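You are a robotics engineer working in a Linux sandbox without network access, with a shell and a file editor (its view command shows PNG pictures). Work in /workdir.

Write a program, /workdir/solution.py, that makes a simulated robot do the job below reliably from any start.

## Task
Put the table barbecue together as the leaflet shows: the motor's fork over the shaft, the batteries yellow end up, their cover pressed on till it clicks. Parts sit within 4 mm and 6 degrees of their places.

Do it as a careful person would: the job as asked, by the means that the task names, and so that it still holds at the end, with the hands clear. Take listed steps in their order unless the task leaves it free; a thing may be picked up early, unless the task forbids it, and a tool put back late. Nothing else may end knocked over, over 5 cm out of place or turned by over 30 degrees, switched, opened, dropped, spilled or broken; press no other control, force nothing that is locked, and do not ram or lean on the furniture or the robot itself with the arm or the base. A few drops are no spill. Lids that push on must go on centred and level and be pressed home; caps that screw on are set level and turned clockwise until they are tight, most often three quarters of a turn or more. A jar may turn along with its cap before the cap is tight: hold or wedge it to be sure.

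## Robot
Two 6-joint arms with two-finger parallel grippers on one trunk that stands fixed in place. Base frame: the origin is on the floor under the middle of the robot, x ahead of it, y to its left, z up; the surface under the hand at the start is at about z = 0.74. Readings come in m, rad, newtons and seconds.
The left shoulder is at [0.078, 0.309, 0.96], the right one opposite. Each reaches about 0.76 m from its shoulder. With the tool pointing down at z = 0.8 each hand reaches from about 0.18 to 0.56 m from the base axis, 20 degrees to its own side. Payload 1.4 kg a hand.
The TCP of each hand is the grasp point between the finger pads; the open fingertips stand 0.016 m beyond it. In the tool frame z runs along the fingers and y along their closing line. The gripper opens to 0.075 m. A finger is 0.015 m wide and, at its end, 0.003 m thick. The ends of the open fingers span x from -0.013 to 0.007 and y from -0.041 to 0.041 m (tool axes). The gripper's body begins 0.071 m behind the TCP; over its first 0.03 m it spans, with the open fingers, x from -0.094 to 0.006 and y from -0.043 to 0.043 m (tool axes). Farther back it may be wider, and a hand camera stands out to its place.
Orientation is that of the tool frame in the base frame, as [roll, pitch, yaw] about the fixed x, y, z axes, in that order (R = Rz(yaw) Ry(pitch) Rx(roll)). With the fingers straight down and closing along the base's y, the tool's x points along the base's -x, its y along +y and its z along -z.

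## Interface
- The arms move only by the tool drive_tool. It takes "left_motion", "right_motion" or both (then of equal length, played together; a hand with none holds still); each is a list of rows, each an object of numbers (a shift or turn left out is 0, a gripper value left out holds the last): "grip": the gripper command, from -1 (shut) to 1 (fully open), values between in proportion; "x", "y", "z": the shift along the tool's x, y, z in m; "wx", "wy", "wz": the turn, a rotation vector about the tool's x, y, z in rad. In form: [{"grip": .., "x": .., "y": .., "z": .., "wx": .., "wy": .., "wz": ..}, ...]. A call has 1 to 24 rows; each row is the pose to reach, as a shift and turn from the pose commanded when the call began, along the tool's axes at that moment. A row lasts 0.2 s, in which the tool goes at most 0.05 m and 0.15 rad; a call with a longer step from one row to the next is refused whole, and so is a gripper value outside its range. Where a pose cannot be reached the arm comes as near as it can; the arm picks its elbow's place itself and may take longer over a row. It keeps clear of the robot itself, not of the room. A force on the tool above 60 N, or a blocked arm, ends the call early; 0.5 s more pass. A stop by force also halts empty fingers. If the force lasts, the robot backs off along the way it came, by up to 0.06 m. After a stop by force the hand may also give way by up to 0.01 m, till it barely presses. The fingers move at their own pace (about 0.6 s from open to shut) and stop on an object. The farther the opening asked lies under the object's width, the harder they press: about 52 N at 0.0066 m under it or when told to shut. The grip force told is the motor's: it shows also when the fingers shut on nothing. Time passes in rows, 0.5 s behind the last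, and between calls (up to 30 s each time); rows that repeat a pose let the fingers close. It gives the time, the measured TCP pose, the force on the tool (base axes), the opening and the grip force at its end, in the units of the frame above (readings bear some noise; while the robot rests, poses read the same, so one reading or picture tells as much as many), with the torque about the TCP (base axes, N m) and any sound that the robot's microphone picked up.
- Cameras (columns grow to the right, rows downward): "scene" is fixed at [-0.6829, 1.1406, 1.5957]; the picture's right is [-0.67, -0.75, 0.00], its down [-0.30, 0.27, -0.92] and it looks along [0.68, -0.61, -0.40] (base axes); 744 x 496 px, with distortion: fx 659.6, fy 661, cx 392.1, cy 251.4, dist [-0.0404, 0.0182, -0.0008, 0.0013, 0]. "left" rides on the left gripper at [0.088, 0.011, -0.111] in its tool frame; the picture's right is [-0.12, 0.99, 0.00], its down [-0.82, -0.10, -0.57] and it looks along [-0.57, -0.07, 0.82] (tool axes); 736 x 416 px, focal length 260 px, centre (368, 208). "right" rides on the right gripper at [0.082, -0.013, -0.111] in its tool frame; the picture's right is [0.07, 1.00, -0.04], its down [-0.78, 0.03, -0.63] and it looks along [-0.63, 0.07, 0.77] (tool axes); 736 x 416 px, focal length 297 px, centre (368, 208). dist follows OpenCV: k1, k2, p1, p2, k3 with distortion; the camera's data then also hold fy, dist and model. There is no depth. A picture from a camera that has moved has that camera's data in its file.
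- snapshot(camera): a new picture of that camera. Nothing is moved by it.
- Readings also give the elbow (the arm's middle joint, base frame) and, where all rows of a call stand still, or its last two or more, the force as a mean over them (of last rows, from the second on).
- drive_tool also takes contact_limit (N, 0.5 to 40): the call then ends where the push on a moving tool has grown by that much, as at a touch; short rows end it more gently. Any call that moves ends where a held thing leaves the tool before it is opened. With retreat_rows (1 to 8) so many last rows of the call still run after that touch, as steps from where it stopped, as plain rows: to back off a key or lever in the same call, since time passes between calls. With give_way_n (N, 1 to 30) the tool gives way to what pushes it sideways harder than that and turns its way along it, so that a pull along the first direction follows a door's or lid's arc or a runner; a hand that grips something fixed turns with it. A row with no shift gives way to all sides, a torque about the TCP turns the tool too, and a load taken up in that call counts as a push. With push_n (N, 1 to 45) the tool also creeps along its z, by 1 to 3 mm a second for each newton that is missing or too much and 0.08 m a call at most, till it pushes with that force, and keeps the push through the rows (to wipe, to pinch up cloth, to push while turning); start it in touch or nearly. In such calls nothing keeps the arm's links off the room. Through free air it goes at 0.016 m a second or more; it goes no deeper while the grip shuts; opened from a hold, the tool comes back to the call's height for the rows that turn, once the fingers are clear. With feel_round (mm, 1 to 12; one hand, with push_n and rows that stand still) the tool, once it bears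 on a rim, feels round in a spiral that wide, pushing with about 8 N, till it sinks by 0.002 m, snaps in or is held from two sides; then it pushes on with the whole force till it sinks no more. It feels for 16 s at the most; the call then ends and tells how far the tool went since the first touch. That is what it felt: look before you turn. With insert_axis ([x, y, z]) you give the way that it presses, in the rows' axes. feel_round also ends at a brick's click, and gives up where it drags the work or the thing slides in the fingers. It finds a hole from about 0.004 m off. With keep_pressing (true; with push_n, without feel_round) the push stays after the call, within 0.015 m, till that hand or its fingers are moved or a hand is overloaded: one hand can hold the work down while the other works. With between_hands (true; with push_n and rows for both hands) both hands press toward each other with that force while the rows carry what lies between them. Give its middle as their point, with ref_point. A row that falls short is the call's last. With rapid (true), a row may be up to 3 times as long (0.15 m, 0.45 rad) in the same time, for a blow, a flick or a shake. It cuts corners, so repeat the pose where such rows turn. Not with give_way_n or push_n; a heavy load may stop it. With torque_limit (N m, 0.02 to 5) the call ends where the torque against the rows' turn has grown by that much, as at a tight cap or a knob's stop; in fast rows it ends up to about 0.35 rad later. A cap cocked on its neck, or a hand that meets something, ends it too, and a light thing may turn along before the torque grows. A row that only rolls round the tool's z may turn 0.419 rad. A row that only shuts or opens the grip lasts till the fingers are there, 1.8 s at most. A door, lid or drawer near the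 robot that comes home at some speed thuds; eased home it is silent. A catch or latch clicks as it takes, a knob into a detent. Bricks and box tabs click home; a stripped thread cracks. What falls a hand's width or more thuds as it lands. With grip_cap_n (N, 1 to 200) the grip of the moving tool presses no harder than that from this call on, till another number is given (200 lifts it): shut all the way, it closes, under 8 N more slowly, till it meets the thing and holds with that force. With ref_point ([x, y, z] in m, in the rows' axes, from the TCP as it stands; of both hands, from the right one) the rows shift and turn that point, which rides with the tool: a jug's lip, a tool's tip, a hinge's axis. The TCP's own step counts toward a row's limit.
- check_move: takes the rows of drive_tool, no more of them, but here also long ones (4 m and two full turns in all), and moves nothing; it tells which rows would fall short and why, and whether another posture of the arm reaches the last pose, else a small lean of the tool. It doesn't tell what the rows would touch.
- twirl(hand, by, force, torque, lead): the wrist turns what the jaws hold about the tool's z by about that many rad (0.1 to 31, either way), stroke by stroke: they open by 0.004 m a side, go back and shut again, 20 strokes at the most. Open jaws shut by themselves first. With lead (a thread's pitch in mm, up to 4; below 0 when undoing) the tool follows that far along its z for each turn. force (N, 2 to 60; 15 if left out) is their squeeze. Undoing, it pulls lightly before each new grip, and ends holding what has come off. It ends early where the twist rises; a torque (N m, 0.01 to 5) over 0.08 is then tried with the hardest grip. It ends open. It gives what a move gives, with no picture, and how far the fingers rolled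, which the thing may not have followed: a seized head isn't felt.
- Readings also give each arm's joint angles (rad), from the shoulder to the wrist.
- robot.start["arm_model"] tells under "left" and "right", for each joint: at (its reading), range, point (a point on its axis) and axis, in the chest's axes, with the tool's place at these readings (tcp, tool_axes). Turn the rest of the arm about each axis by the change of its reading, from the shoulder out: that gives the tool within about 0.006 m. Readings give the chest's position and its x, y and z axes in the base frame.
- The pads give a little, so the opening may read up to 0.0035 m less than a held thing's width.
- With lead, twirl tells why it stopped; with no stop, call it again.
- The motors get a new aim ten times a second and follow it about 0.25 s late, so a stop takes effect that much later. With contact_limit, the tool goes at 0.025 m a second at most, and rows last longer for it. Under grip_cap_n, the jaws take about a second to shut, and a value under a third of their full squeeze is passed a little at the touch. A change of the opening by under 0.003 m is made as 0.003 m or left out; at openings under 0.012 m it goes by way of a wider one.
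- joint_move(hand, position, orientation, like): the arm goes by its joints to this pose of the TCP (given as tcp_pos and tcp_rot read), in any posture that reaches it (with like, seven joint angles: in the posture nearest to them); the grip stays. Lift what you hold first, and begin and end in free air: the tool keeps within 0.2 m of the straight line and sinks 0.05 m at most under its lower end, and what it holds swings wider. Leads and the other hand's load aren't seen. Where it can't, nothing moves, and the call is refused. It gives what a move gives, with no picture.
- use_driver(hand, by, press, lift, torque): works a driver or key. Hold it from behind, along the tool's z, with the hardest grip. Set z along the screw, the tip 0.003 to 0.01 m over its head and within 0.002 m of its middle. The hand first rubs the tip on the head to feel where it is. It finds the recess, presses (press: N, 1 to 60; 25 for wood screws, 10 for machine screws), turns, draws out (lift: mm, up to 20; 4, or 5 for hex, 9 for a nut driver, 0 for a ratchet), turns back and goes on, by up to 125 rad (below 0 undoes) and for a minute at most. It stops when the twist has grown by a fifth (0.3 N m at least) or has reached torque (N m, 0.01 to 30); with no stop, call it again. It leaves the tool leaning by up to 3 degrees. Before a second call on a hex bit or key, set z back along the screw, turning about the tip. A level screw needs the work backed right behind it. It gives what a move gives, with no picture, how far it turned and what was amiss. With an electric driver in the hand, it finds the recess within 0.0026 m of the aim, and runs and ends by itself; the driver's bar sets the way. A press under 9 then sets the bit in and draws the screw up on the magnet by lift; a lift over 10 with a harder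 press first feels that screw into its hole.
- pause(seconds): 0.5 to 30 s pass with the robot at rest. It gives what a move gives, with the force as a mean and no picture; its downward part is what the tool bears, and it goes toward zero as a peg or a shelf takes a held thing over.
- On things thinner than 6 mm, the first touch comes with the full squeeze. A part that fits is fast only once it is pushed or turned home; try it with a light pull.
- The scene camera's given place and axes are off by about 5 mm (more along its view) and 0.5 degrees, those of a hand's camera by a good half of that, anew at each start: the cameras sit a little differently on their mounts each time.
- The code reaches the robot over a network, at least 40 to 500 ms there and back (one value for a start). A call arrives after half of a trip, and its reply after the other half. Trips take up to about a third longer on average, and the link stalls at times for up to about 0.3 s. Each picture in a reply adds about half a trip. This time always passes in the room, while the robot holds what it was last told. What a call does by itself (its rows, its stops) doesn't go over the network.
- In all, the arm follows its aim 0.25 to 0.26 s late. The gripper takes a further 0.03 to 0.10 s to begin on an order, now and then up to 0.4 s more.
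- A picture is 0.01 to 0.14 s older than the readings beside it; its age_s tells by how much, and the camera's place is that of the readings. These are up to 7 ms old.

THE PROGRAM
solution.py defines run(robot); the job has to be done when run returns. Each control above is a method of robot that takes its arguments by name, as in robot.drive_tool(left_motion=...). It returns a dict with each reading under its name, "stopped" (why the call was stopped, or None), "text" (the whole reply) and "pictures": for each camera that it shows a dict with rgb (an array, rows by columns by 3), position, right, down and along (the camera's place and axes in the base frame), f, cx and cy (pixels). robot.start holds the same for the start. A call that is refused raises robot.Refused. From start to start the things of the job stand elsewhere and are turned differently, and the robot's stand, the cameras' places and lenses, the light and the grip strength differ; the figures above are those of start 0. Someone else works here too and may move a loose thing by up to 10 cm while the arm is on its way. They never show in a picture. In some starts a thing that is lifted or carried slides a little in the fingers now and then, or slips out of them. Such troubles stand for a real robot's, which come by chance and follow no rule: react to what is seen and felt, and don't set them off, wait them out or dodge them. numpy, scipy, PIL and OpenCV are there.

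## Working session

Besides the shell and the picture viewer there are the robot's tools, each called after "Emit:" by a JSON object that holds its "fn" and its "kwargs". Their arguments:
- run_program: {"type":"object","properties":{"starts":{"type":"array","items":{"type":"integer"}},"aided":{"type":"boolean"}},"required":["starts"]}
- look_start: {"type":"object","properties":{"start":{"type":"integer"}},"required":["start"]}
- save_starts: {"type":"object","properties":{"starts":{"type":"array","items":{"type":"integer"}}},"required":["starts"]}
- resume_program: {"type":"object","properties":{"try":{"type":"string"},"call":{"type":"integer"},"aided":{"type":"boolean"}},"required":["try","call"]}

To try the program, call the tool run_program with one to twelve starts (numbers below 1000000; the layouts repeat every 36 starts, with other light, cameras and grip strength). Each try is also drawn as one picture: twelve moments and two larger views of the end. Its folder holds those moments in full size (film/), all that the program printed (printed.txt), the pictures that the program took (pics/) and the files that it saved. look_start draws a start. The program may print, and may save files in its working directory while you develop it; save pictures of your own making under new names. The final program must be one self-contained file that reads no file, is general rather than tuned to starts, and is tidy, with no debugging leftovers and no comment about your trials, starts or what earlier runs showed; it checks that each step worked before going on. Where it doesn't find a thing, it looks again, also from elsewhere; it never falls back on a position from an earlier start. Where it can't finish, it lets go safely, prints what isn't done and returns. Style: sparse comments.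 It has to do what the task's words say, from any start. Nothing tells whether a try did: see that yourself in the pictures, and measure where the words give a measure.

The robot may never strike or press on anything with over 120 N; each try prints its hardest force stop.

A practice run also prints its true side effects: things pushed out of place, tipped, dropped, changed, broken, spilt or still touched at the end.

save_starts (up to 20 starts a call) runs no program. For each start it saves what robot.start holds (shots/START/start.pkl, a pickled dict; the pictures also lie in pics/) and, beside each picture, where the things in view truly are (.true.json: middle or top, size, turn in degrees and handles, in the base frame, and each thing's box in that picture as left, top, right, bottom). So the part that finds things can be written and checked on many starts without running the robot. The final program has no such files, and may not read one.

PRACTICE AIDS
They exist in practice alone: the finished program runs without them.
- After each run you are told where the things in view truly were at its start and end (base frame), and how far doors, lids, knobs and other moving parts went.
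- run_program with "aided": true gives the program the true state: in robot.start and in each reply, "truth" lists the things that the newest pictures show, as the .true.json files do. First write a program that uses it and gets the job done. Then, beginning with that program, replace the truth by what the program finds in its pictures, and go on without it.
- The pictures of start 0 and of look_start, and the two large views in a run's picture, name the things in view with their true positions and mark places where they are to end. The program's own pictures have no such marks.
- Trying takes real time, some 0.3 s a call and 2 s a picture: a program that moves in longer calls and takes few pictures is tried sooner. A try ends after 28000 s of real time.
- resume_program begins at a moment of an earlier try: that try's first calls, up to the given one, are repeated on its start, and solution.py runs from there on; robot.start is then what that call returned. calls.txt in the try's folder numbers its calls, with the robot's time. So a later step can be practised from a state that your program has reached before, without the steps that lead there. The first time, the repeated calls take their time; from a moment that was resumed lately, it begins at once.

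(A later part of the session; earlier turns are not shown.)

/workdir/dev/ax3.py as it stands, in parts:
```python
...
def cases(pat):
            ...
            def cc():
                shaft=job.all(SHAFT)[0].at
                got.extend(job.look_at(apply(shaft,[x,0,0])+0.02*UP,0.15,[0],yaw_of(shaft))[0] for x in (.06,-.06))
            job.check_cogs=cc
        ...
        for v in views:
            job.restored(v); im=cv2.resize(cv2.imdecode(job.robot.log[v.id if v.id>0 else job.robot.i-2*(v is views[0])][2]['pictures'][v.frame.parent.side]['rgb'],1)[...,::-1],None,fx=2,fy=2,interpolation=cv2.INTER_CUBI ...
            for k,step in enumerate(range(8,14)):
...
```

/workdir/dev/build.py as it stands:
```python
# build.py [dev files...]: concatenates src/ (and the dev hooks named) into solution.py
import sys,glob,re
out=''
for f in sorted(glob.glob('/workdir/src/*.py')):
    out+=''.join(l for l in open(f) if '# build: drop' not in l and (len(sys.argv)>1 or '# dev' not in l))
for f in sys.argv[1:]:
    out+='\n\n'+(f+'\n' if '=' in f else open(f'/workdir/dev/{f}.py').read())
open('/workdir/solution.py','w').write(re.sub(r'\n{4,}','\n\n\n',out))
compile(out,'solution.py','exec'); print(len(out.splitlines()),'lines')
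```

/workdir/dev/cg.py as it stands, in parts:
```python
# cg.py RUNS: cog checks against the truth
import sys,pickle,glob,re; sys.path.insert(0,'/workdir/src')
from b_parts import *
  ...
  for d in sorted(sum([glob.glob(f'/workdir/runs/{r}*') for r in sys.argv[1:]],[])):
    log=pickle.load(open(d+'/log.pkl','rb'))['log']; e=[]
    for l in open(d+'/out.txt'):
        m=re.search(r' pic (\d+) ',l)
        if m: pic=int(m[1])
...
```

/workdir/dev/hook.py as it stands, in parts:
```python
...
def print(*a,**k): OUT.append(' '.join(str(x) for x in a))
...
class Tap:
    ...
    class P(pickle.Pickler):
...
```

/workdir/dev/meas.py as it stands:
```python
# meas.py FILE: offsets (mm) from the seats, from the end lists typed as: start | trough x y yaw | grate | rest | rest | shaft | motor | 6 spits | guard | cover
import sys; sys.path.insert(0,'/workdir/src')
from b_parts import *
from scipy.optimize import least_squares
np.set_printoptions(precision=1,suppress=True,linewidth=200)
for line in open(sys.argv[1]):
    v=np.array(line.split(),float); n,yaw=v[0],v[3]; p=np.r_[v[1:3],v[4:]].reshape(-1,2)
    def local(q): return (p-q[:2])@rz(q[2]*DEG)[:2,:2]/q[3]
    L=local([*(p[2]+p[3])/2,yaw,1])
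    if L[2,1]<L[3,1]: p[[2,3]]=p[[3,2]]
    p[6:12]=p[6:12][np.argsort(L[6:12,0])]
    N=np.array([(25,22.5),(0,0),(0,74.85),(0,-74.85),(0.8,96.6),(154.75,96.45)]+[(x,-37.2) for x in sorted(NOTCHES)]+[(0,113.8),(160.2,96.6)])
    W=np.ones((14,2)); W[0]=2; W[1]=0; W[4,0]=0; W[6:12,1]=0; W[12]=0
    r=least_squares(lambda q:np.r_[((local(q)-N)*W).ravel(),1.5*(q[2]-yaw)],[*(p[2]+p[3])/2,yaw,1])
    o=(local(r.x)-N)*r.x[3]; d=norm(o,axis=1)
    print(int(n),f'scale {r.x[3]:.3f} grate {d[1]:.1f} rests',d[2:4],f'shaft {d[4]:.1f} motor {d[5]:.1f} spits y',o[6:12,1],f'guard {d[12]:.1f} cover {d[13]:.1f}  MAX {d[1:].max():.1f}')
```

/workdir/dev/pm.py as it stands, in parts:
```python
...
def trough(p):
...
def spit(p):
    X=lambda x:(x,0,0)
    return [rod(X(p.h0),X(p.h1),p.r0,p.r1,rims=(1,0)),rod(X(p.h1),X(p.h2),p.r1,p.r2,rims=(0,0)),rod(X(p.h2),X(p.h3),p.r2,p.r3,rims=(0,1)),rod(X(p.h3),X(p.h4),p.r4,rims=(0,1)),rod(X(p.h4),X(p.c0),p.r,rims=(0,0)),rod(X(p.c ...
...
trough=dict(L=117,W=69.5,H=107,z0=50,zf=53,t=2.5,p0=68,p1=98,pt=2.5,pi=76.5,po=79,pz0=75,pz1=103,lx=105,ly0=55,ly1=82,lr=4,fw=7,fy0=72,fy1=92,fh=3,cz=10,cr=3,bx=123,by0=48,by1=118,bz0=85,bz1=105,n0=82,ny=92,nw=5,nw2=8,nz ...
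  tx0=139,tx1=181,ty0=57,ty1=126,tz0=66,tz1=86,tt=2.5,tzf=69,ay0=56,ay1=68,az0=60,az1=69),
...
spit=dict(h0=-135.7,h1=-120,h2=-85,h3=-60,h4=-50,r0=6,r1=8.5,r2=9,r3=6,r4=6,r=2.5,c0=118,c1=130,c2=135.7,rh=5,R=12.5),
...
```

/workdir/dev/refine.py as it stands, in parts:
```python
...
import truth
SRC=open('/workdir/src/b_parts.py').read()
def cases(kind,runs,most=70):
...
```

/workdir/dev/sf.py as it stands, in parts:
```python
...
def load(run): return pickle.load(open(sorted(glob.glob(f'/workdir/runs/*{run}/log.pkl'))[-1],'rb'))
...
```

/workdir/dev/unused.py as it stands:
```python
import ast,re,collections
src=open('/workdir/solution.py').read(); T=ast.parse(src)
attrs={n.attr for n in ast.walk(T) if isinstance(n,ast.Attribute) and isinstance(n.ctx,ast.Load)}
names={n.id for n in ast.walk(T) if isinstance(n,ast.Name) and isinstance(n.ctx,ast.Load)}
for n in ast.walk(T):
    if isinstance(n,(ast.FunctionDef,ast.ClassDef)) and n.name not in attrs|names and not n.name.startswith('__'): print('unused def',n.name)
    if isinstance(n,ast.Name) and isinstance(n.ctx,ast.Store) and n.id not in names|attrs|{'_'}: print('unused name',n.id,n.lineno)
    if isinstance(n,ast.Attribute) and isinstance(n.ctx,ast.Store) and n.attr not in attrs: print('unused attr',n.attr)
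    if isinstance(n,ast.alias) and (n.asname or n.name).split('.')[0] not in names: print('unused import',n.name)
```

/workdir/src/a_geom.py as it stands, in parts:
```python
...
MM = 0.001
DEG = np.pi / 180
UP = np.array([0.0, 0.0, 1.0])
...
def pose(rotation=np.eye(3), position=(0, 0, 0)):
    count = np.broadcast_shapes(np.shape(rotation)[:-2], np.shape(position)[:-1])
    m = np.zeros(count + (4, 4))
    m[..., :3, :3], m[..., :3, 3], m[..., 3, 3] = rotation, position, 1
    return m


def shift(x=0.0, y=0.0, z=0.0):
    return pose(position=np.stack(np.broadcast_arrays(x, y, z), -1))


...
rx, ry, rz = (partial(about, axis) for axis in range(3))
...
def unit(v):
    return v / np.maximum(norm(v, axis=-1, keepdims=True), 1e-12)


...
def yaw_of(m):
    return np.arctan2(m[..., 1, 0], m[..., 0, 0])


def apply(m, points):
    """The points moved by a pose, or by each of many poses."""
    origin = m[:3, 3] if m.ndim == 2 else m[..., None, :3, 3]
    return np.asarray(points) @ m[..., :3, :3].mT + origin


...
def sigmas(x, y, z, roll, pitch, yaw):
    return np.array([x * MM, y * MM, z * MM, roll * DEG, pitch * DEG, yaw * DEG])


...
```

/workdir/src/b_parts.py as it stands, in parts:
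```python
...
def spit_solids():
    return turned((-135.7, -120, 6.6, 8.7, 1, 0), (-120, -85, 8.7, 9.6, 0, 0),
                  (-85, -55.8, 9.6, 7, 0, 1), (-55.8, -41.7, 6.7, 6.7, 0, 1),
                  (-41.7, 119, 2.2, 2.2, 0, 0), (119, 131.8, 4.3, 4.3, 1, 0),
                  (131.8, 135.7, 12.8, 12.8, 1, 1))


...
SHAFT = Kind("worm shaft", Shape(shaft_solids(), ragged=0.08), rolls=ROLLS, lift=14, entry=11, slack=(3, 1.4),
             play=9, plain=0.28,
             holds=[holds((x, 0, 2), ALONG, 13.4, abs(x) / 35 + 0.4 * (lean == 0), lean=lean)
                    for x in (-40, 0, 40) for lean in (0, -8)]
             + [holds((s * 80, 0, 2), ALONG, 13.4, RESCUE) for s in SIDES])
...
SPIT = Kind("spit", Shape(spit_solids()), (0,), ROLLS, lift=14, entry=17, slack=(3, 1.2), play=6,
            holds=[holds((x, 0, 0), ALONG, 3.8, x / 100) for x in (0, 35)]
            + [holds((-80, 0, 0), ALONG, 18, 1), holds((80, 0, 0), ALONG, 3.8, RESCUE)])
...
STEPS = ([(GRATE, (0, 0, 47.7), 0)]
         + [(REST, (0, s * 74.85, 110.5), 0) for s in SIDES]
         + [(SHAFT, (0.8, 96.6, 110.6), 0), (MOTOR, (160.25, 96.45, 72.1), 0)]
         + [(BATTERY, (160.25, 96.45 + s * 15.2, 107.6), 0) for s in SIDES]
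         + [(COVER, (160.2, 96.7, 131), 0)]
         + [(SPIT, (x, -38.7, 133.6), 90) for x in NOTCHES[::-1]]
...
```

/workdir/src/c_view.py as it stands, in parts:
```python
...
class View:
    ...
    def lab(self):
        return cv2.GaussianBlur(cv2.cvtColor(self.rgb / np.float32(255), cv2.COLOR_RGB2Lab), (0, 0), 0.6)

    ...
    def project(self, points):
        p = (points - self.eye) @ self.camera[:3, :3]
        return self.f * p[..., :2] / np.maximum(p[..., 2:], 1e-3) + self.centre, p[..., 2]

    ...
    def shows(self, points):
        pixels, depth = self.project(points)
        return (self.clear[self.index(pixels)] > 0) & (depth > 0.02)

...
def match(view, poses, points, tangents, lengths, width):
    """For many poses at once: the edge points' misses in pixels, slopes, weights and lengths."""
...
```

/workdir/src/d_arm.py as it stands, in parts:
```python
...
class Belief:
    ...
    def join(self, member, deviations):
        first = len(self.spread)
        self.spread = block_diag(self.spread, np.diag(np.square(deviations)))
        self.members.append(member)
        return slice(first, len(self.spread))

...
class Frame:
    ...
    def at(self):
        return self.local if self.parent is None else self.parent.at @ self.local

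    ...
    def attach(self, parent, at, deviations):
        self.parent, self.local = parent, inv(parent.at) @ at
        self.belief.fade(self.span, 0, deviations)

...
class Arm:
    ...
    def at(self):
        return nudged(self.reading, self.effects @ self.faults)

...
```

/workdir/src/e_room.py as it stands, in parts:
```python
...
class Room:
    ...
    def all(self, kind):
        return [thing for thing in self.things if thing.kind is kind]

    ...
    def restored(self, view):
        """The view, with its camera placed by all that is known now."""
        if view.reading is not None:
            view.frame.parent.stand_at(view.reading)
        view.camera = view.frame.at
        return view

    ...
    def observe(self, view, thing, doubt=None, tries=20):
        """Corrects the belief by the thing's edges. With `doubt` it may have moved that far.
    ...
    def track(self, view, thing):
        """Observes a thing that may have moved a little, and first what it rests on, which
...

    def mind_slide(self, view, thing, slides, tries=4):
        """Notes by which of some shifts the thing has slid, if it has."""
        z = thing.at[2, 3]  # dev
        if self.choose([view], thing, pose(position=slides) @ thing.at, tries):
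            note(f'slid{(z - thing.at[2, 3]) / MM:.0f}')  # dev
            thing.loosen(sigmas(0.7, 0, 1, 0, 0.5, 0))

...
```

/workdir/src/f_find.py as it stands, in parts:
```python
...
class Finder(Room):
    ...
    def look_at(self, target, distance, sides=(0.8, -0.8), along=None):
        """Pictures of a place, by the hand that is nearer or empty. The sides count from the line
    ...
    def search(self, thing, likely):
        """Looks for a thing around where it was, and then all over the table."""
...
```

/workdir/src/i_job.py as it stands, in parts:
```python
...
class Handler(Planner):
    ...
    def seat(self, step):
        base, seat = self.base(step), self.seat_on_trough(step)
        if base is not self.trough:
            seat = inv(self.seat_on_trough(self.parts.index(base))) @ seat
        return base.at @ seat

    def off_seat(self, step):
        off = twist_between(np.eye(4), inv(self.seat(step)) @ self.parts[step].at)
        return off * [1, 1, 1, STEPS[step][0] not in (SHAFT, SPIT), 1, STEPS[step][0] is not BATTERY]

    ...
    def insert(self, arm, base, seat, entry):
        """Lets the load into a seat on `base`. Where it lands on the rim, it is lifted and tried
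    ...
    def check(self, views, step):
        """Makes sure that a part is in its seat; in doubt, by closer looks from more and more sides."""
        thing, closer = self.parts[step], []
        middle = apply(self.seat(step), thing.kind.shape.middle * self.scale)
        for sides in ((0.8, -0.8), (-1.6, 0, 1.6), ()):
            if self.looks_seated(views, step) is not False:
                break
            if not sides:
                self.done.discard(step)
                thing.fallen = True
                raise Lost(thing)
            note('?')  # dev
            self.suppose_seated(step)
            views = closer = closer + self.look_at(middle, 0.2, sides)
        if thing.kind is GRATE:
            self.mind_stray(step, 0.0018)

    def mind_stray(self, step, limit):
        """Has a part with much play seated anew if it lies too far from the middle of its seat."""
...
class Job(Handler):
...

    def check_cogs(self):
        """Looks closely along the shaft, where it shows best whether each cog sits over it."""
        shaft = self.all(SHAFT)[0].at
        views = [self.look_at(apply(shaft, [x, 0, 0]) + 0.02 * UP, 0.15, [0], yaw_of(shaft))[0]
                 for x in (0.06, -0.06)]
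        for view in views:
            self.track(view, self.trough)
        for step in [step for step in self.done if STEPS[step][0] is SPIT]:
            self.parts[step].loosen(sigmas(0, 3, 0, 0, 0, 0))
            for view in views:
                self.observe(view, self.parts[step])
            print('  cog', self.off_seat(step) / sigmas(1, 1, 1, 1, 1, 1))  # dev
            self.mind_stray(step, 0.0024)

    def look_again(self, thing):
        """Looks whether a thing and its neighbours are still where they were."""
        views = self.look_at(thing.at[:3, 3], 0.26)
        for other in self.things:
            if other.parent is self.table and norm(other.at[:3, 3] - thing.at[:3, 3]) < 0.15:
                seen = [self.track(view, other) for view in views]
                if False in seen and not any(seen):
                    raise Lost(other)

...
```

View /workdir/view/a.png

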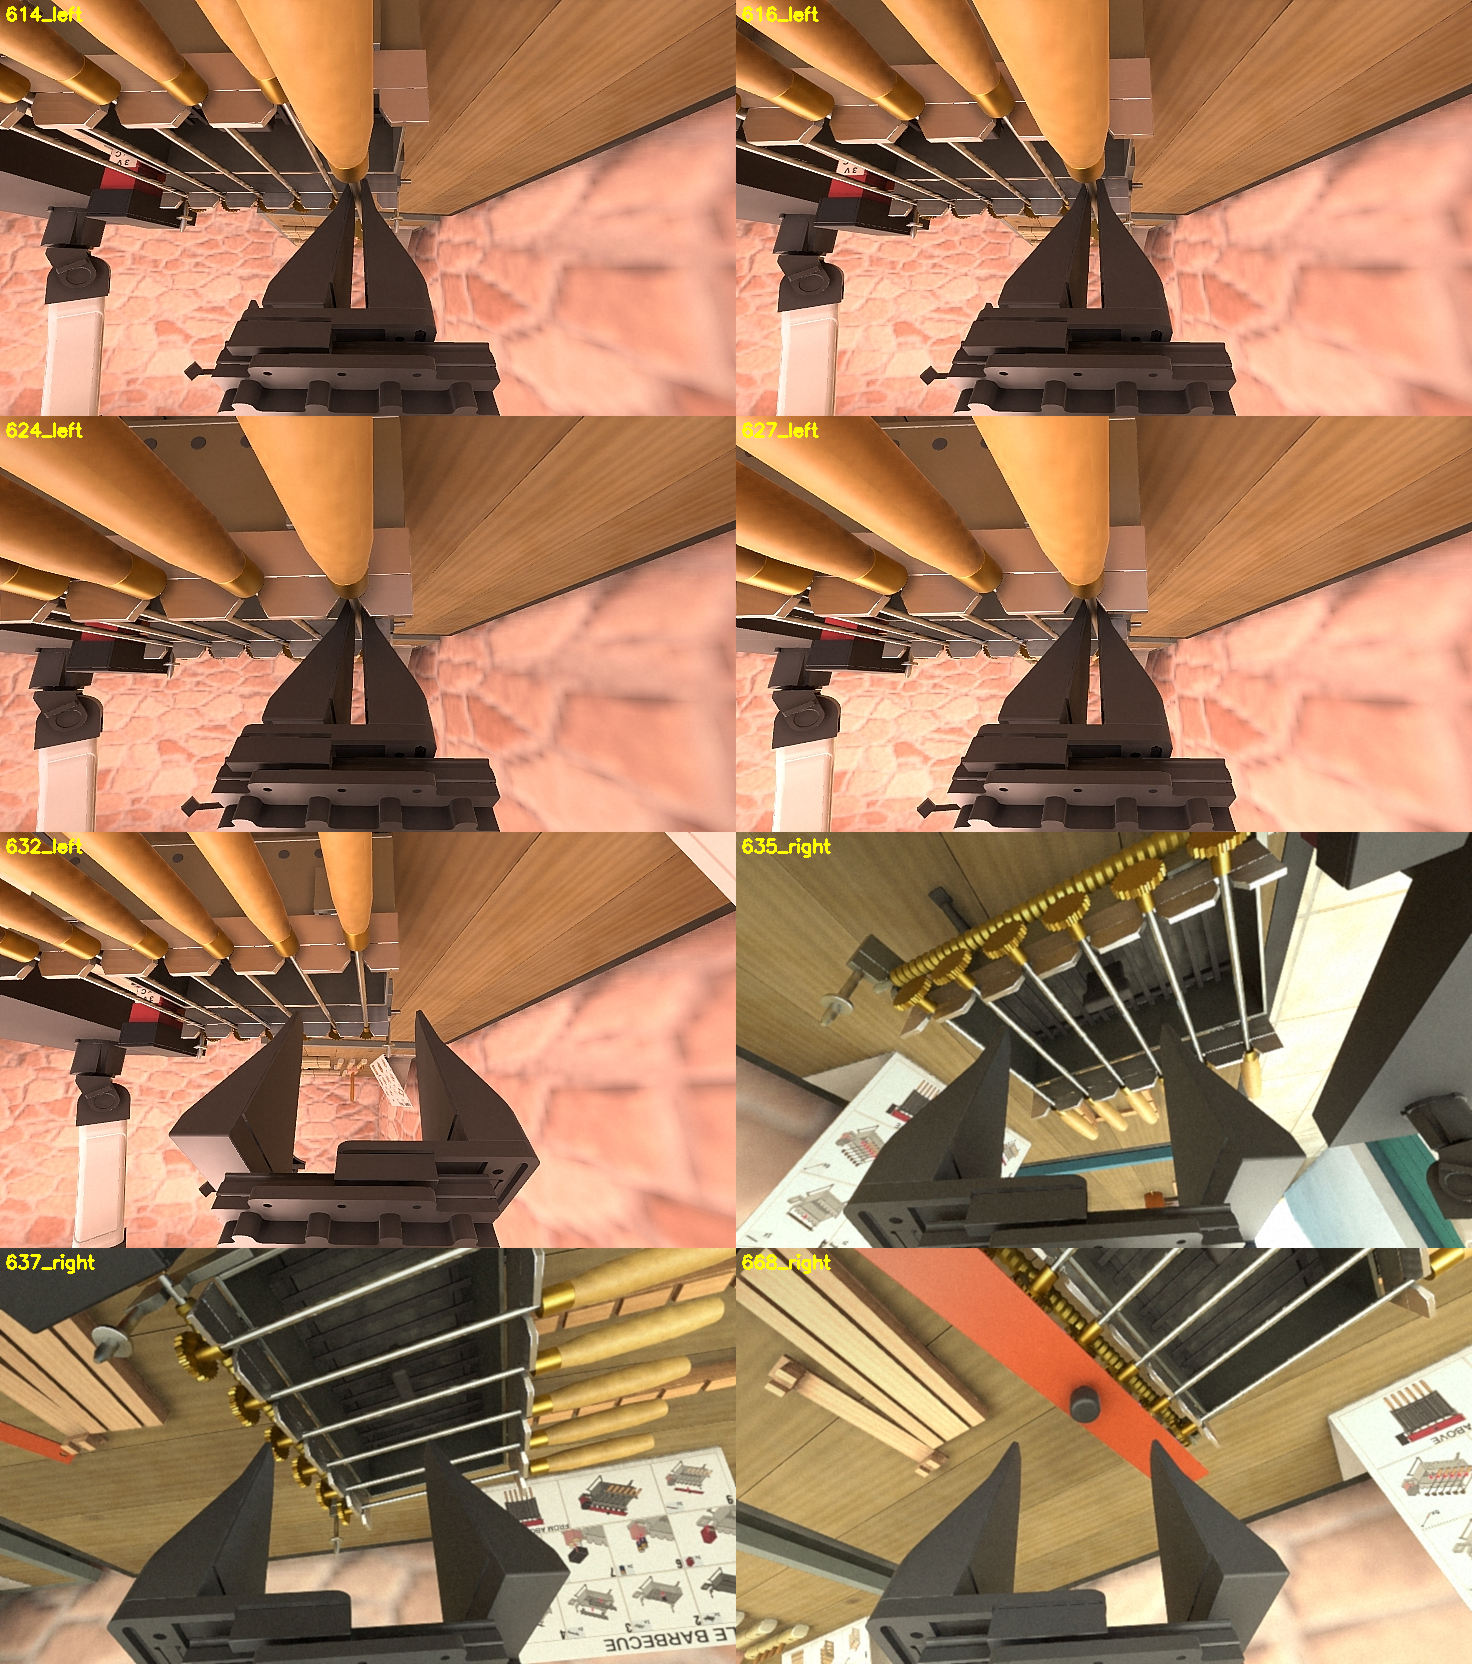

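```bash
cd /workdir && python - <<'E'
s=open('dev/ax3.py').read()
s=s.replace("got.extend(job.look_at(apply(shaft,[x,0,0])+0.02*UP,0.15,[0],yaw_of(shaft))[0] for x in (.06,-.06))","for x in (.06,-.06): got.append(job.look_at(apply(shaft,[x,0,0])+0.02*UP,0.15,[0],yaw_of(shaft))[0]); got[-1].id=job.robot.i")
s=s.replace("v.id if v.id>0 else job.robot.i-2*(v is views[0])","v.id")
open('dev/ax3.py','w').write(s)
E
python dev/ax3.py
```

```text
[-1.32 -2.69 -1.32  0.05  0.45 -1.01]
[ 2.94 -3.02  1.92  3.19 -0.79  0.79]
```

View /workdir/view/a.png

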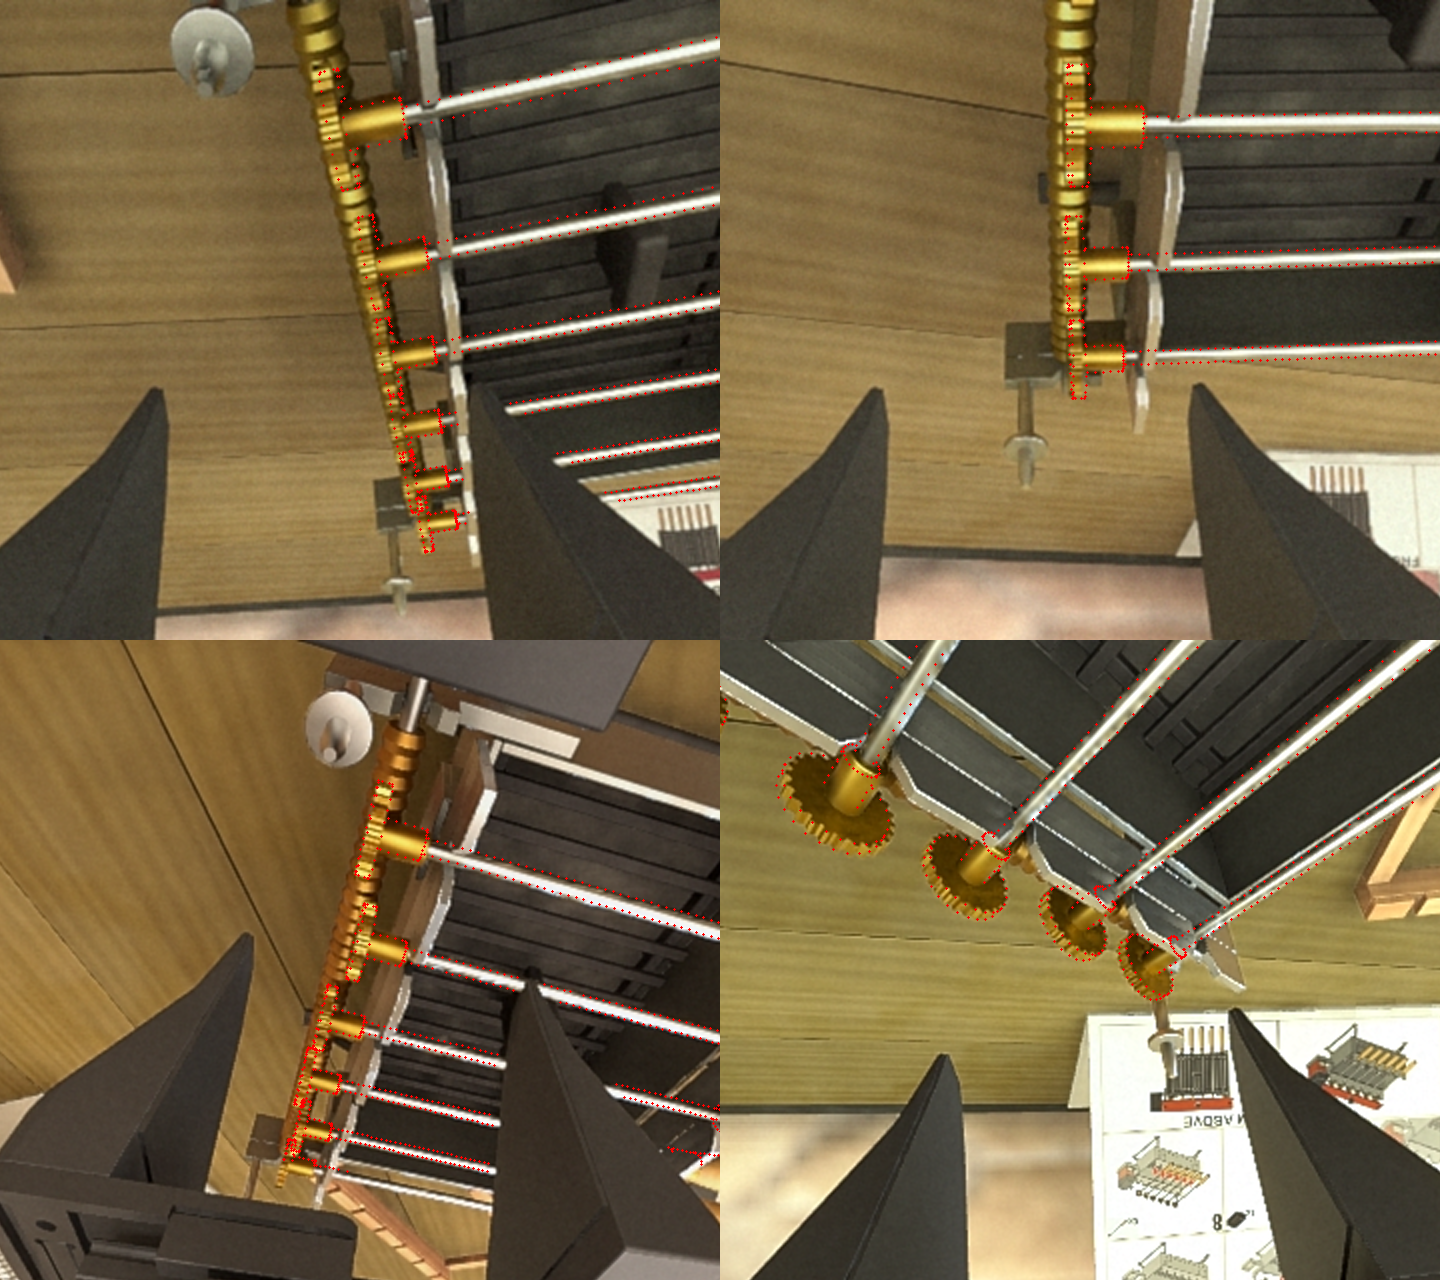

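```bash
cd /workdir && cat > /tmp/a.py <<'E'
import sys; sys.path.insert(0,'/workdir/dev'); from ax3 import *
R=[]; offs=np.arange(-7,7.1,.5)
for run,job,views,t in cases('042*'):
    for v in views: job.track(v,job.trough)
    A=[];Cc=[];Wt=[];E=[]
    for step in range(8,14):
        th=job.parts[step]; mid=job.seat(step)@shift(1.5*MM*job.scale)
        th.attach(job.trough,mid,sigmas(.7,3,.4,.3,.3,.5))
        for v in views: job.observe(v,th)
        E.append(job.off_seat(step)[0]/MM-1.5)
        mid=th.at@shift(-E[-1]*MM)
        c=[];w=[]
        for v in views:
            job.restored(v)
            xs=119+np.arange(-11,11.1,.25); pts=apply(mid,np.outer(xs*MM*job.scale,[1,0,0]))
            px=np.float32(v.project(pts)[0]); lab=cv2.remap(np.float32(v.lab()),px[None,:,0],px[None,:,1],cv2.INTER_LINEAR)[0]
            s=unit(pts[44]-v.eye); c.append(lab); w.append((v.shows(pts[16:]).all(),s@mid[:3,0],norm(pts[44]-v.eye)))
        Cc.append(c); Wt.append(w)
    R.append((t,np.array(E),np.array(Cc),np.array(Wt))); FITS.clear()
pickle.dump(R,open('/tmp/ax3.pkl','wb'))
E
python /tmp/a.py; cat > /tmp/b.py <<'E'
import pickle,numpy as np,cv2
np.set_printoptions(precision=1,suppress=True,linewidth=200)
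R=pickle.load(open('/tmp/ax3.pkl','rb')); T,E,C,W=[np.array(x) for x in zip(*R)]
print('edge',np.polyfit(T.ravel(),E.ravel(),1).round(2).tolist(),(E-T).std())
b=C[...,2]; k=np.r_[-np.ones(12),0,np.ones(12)]/12
g=np.apply_along_axis(lambda y:np.correlate(y,k,'valid'),-1,b); o=np.arange(-8,8.1,.25)
for lim in (.2,.4,.6,1):
    w=W[...,0]*(abs(W[...,1])<lim)/W[...,2]**2; G=(g*w[...,None]).sum(2); e=o[G.argmax(-1)]; ok=w.sum(2)>0
    print(lim,ok.mean().round(2),np.polyfit(T[ok],e[ok],1).round(2).tolist(),(e-T)[ok].std().round(2),np.sort((e-T)[ok])[[0,1,2,-3,-2,-1]])
ok=W[...,0]>0; e=o[g.argmax(-1)]-T[...,None]
for a in np.arange(-.4,1,.2): s=ok&(W[...,1]>a)&(W[...,1]<=a+.2); print(round(a,1),s.sum(),e[s].mean().round(1) if s.any() else '',e[s].std().round(1) if s.any() else '', g.max(-1)[s].min().round() if s.any() else '')
E
python /tmp/b.py
```

```text
edge [0.71, 0.35] 1.0114827772128177
0.2 0.98 [0.81, -1.58] 0.82 [-3.4 -3.2 -2.9 -0.1  0.1  0.2]
0.4 0.98 [0.81, -1.55] 0.81 [-3.4 -3.2 -2.9 -0.1  0.1  0.2]
0.6 1.0 [0.76, -1.16] 1.71 [-3.4 -3.2 -2.9  5.   6.   6.7]
1 1.0 [0.76, -1.16] 1.71 [-3.4 -3.2 -2.9  5.   6.   6.7]
-0.4 0   
-0.2 98 -1.7 1.0 16.0
0.0 19 -1.1 0.3 18.0
0.2 4 -1.3 0.4 20.0
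0.4 8 3.6 2.5 14.0
0.6 0   
0.8 0   
```

```bash
cd /workdir && cat >> /tmp/b.py <<'E'
w=W[...,0]*(abs(W[...,1])<.4)/W[...,2]**2; G=(g*w[...,None]).sum(2); e=o[G.argmax(-1)]+1.5; ok=w.sum(2)>0
print('edge~colour',np.polyfit(e[ok],E[ok],1).round(2).tolist(),(E-e)[ok].std())
for a,b,c in zip(T,e,E): print(a,b,c)
E
python /tmp/b.py | tail -15
```

```text
edge~colour [0.81, 0.4] 0.8523012022818471
[ 3.2  2.9  2.   2.  -0.3  5. ] [ 2.5  1.8  1.2  1.2 -1.   3.8] [ 2.6  1.9  1.7  1.5 -0.8  3.5]
[-1.  -0.   1.   0.7 -0.3  1.4] [-1.8 -0.8  0.2 -0.2 -1.5  0. ] [-0.1 -0.3  0.5  2.   3.4  0.5]
[-1.  -0.   1.   0.7 -0.3  1.4] [-2.2 -1.   0.2 -0.5 -1.8  0. ] [-0.1 -0.4  1.1  1.4 -1.3  0.4]
[ 3.1  1.   1.3  2.4 -1.4  0.4] [ 3.2  0.5  1.5  2.  -1.   0.2] [ 3.8  1.1  1.7  1.7 -1.8 -0.2]
[-1.   0.1 -0.1  0.  -0.7  0.4] [-0.5 -0.2  0.2  0.  -1.   0.2] [ 0.2  0.3  0.3  3.1 -1.8 -0.2]
[ 1.5  0.9  2.2  3.5 -0.1  3.2] [ 0.2 -1.   0.8  3.5 -0.2  3.5] [ 0.4 -0.6  1.7  2.9 -0.7  3. ]
[ 1.2 -0.4 -1.   0.4 -1.3 -1.8] [-0.5 -1.2 -1.8  0.5 -0.8 -1. ] [-0.  -1.  -2.   0.3 -1.2 -0.2]
[ 2.9 -3.   1.9  3.2 -0.8  0.8] [ 2.5 -3.   2.   3.  -1.  -6.5] [ 2.8 -2.4  2.2  3.  -0.9  1.4]
[-2.4 -3.  -0.6 -0.4 -0.8 -1.4] [-2.5 -3.2 -0.8 -0.5 -1.  -6.5] [-1.8 -2.1 -0.9 -0.5 -0.8 -1.2]
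[-1.3 -2.7 -1.3  0.1  0.5 -1. ] [ 0.  -1.   0.2  0.8  1.2 -0.2] [0.1 0.  0.4 1.1 1.9 0.1]
[-1.3 -2.7 -1.3  0.1 -0.4 -1.1] [-0.2 -1.2  0.   1.  -0.2 -0.2] [-0.1  0.   0.1  1.5  0.3  0.1]
[-2.5 -1.8 -3.1  1.2  0.4  2.8] [-2.2 -1.  -2.5  2.   1.2  3.5] [-1.3 -0.3 -2.4  1.9  1.1  3.4]
[-2.5 -1.8 -3.5  0.2  1.7  1.4] [-2.8 -1.5 -2.5  1.   1.8  1.8] [-1.8 -0.8 -2.5  0.6  1.7  1.1]
[-2.8 -1.8 -3.5  0.2  1.3  1. ] [-3.  -1.5 -2.5  0.5  1.5  1.5] [-1.7 -0.8 -2.7  0.6  1.4  0.5]
```

```bash
cd /workdir && grep -n "def lab" -A5 src/c_view.py; grep -n "remap" src/*.py; cat > /tmp/e.py <<'E'
import sys; sys.path.insert(0,'/workdir/dev'); from ed import sub
sub('src/i_job.py',('    def check_cogs(self):','    def look_again('),'''    def check_cogs(self):
        """Looks closely along the shaft, where it shows best whether each cog sits over it."""
        shaft = self.all(SHAFT)[0].at
        views = [self.look_at(shaft[:3, 3] + self.trough.at[:3, :3] @ [x, 0, 0.02], 0.15, [0], yaw_of(shaft))[0]
                 for x in (0.045, -0.02)]
        for view in views:
            self.track(view, self.trough)
        for step in [step for step in self.done if STEPS[step][0] is SPIT]:
            self.mind_hub(views, self.parts[step], self.off_seat(step)[0])
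            print('  cog', self.off_seat(step) / sigmas(1, 1, 1, 1, 1, 1))  # dev
            self.mind_stray(step, 0.0025)

''')
sub('src/e_room.py','''    def mind_slide(self''','''    def mind_hub(self, views, spit, offset):
        """Notes how far a seated spit lies along its axis, by where its rod turns to yellow brass."""
        along, step_up = np.arange(-40, 41) * MM / 4 - offset, np.sign(np.arange(-12, 13))
        line, rises = apply(spit.at, np.outer(HUB * MM * self.scale + along, [1, 0, 0])), []
        for view in views:
            sight = line.mean(0) - self.restored(view).eye
            if view.shows(line[12:]).all() and abs(unit(sight) @ spit.at[:3, 0]) < 0.3:
                yellow = cv2.remap(view.lab(), np.float32([view.project(line)[0]]), None, cv2.INTER_LINEAR)[0, :, 2]
                rises.append(np.correlate(yellow, step_up) / (sight @ sight))
        if rises:
            spit.local = spit.local @ shift(along[12 + sum(rises).argmax()])

    def mind_slide(self''')
sub('src/b_parts.py','(-41.7, 119, 2.2, 2.2, 0, 0), (119, 131.8','(-41.7, HUB, 2.2, 2.2, 0, 0), (HUB, 131.8')
E
python /tmp/e.py; sed -n 1,10p src/b_parts.py; grep -n "def look_again" -B4 -A2 src/i_job.py
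```

```text
29:    def lab(self):
30-        return cv2.GaussianBlur(cv2.cvtColor(self.rgb / np.float32(255), cv2.COLOR_RGB2Lab), (0, 0), 0.6)
31-
32-    def find_edges(self):
33-        lab = self.lab()
34-        gx = cv2.Sobel(lab, cv2.CV_32F, 1, 0, scale=1 / 8)
src/c_view.py:22:            rgb = cv2.remap(rgb, *maps, cv2.INTER_CUBIC, borderMode=cv2.BORDER_REPLICATE)
from a_geom import *  # build: drop


# ---------------------------------------------------------------- the kit, at its nominal size

SIDES = (1, -1)
NOTCHES, SLOTS = np.outer((38.5, 46), np.arange(6) - 2.5)
TROUGH_FLOOR = np.transpose(combinations(np.arange(-100, 101, 25), np.arange(-50, 51, 25), 45)) * MM


434-            self.mind_hub(views, self.parts[step], self.off_seat(step)[0])
435-            print('  cog', self.off_seat(step) / sigmas(1, 1, 1, 1, 1, 1))  # dev
436-            self.mind_stray(step, 0.0025)
437-
438:    def look_again(self, thing):
439-        """Looks whether a thing and its neighbours are still where they were."""
440-        views = self.look_at(thing.at[:3, 3], 0.26)
```

```bash
cd /workdir && sed -i 's/^NOTCHES, SLOTS = .*/&\nHUB = 119  # where a spit'"'"'s rod enters its cog/' src/b_parts.py && python dev/build.py hook r0 && cat > /tmp/a.py <<'E'
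import sys; sys.path.insert(0,'/workdir/dev'); from ax3 import *
np.set_printoptions(precision=1)
for run,job,views,t in cases('042*'):
    for v in views: job.track(v,job.trough)
    E=[]
    for step in range(8,14): job.mind_hub(views,job.parts[step],job.off_seat(step)[0]); E.append(job.off_seat(step)[0]/MM)
    P(run[-3:],t,np.array(E))
E
python /tmp/a.py; X='spit LOST|NOTE|end spit|lowered|centred' ; awk '/NOTE inj4/{f=1} f&&/NOTE|end spit|lowered|centred|STATE/{print} /NOTE found/{if(f)exit}' runs/042_start306/out.txt | cut -c1-120
```

```text
2801 lines
217 [ 3.2  2.9  2.   2.  -0.3  5. ] [ 2.5  1.8  1.5  1.5 -0.7  4.2]
217 [-1.  -0.   1.   0.7 -0.3  1.4] [-2.  -0.7  0.3 -0.2 -1.2  0.3]
217 [-1.  -0.   1.   0.7 -0.3  1.4] [-2.2 -1.  -0.5 -0.7 -1.5  0.3]
218 [ 3.1  1.   1.3  2.4 -1.4  0.4] [ 3.5  0.8  1.8  2.3 -1.   0.2]
218 [-1.   0.1 -0.1  0.  -0.7  0.4] [-0.2  0.   0.3 -0.2 -0.7  0.3]
219 [ 1.5  0.9  2.2  3.5 -0.1  3.2] [ 0.  -1.   1.   3.7  0.   4. ]
219 [ 1.2 -0.4 -1.   0.4 -1.3 -1.8] [-0.2 -1.2 -2.   0.3 -1.  -1.5]
220 [ 2.9 -3.   1.9  3.2 -0.8  0.8] [ 2.5 -2.7  2.   3.5 -0.5  2.2]
220 [-2.4 -3.  -0.6 -0.4 -0.8 -1.4] [-2.7 -3.5 -0.7 -0.5 -0.7 -0.6]
303 [-1.3 -2.7 -1.3  0.1  0.5 -1. ] [ 0.  -1.2  0.   0.5  1.3 -0.2]
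303 [-1.3 -2.7 -1.3  0.1 -0.4 -1.1] [-0.5 -1.5 -0.2  1.  -0.2 -0.2]
306 [-2.5 -1.8 -3.1  1.2  0.4  2.8] [-2.2 -1.  -2.7  1.5  1.   3.2]
306 [-2.5 -1.8 -3.5  0.2  1.7  1.4] [-2.7 -1.7 -2.7  0.7  1.5  1.5]
306 [-2.8 -1.8 -3.5  0.2  1.3  1. ] [-2.7 -1.5 -2.7  0.3  1.2  1.3]
NOTE inj4 619
NOTE x 628
NOTE x 636
NOTE slid4 638
  lowered [ 2.3  0.2  5.9  0.4 -0.7  0.4]
NOTE c 646
  centred [ 1.77  0.32  6.42  0.   -0.64  0.06]
NOTE c 649
  centred [ 2.19  0.18  6.65  0.   -0.7   0.06]
NOTE c 652
  centred [ 2.18  0.34  6.45  0.   -0.81  0.04]
  end spit [True] [ 4.2  0.  12.8 -0.   5.7  0.1]
NOTE ? 660
  end spit [True, True] [ 7.6  0.4  9.3 -0.   4.5 -0.2]
NOTE ? 665
  end spit [True, True, True, True, True] [ 7.6  0.7  9.1 -0.   4.4 -0.2]
NOTE [the spit is not where it should be #671] 671
STATE 670
NOTE found[ 1  0 -1  0  0  0] 678
```

```bash
cd /workdir && cat > /tmp/g.py <<'E'
import sys,pickle,glob,re; sys.path.insert(0,'/workdir/src')
from b_parts import *
np.set_printoptions(precision=1,suppress=True,linewidth=200)
def tg(log,i):
    for _,_,r in log[i::-1]:
        N={x['name'].split()[-1]:x for x in r.get('truth') or []}
        if 'trough' in N and 'grate' in N: break
    t=N['trough']; s=t['size'][0]/.312
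    M=pose(rz(t['yaw']*DEG),(*t['centre'][:2],0))@shift(-.025*s,-.0225*s)
    return apply(inv(M),N['grate']['centre'])[:2]/MM
A=[]
for d in sorted(glob.glob('/workdir/runs/03[6-9]*')+glob.glob('/workdir/runs/042*')):
    log=pickle.load(open(d+'/log.pkl','rb'))['log']; late=False; seq=[]
    for l in open(d+'/out.txt'):
        m=re.search(r' pic (\d+) ',l)
        if m: pic=int(m[1])
        if l.startswith('NOTE rest:'): late=True
        m=re.match(r'NOTE (grate|rest|shaft|motor|battery|cover|spit|guard|aside|drag)',l)
        if m: seq.append(m[1][0] if m[1] not in('spit','guard') else m[1][0].upper())
        m=re.match(r'  end grate \[.*?\] \[(.*?)\]',l)
        if m:
            e=np.array(m[1].split(),float)[:2]; t=tg(log,pic); A.append((late,norm(e),norm(t),norm(e-t)))
            if late and max(norm(e),norm(t))>2: print('   ',pic,'est',e,'true',t)
    s=''.join(seq)
    if re.search('r.*g|m.*s.*b|b.*m',re.sub('a.','',s)): print(d[-12:],s)
A=np.array(A)
for k in (0,1): B=A[A[:,0]==k]; print(k,len(B),np.percentile(B[:,3],[50,90,100]))
E
python /tmp/g.py
```

```text
    274 est [ 1.1 -0.1] true [2.2 0.2]
    398 est [ 1.3 -0.2] true [2.2 0.2]
    295 est [ 1.7 -1.2] true [ 0.9 -1.4]
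    282 est [ 1.7 -1.1] true [ 1.3 -1.1]
    401 est [ 2.  -0.9] true [ 1.3 -1.1]
    228 est [-1.2 -2.2] true [-0.7 -1.1]
042_start217 gdrrsmgbbcSSSSSSSSSSSSG
0 111 [0.7 1.4 3.3]
1 78 [0.8 1.1 1.5]
```

```bash
cd /workdir && sed -i 's/self.mind_stray(step, 0.0018)/self.mind_stray(step, 0.0018 if self.done == {step} else 0.003)/' src/i_job.py && sed -i 's/(0.8,96.6),(154/(0,96.6),(154/' dev/meas.py && python dev/build.py && python -m py_compile solution.py && python dev/unused.py && grep -n "mind_stray\|# dev\|inj" solution.py; cp solution.py /tmp/final_v2.py
```

```text
2660 lines
unused def run
2353:            self.mind_stray(step, 0.0018 if self.done == {step} else 0.003)
2355:    def mind_stray(self, step, limit):
2533:            self.mind_stray(step, 0.0025)
```

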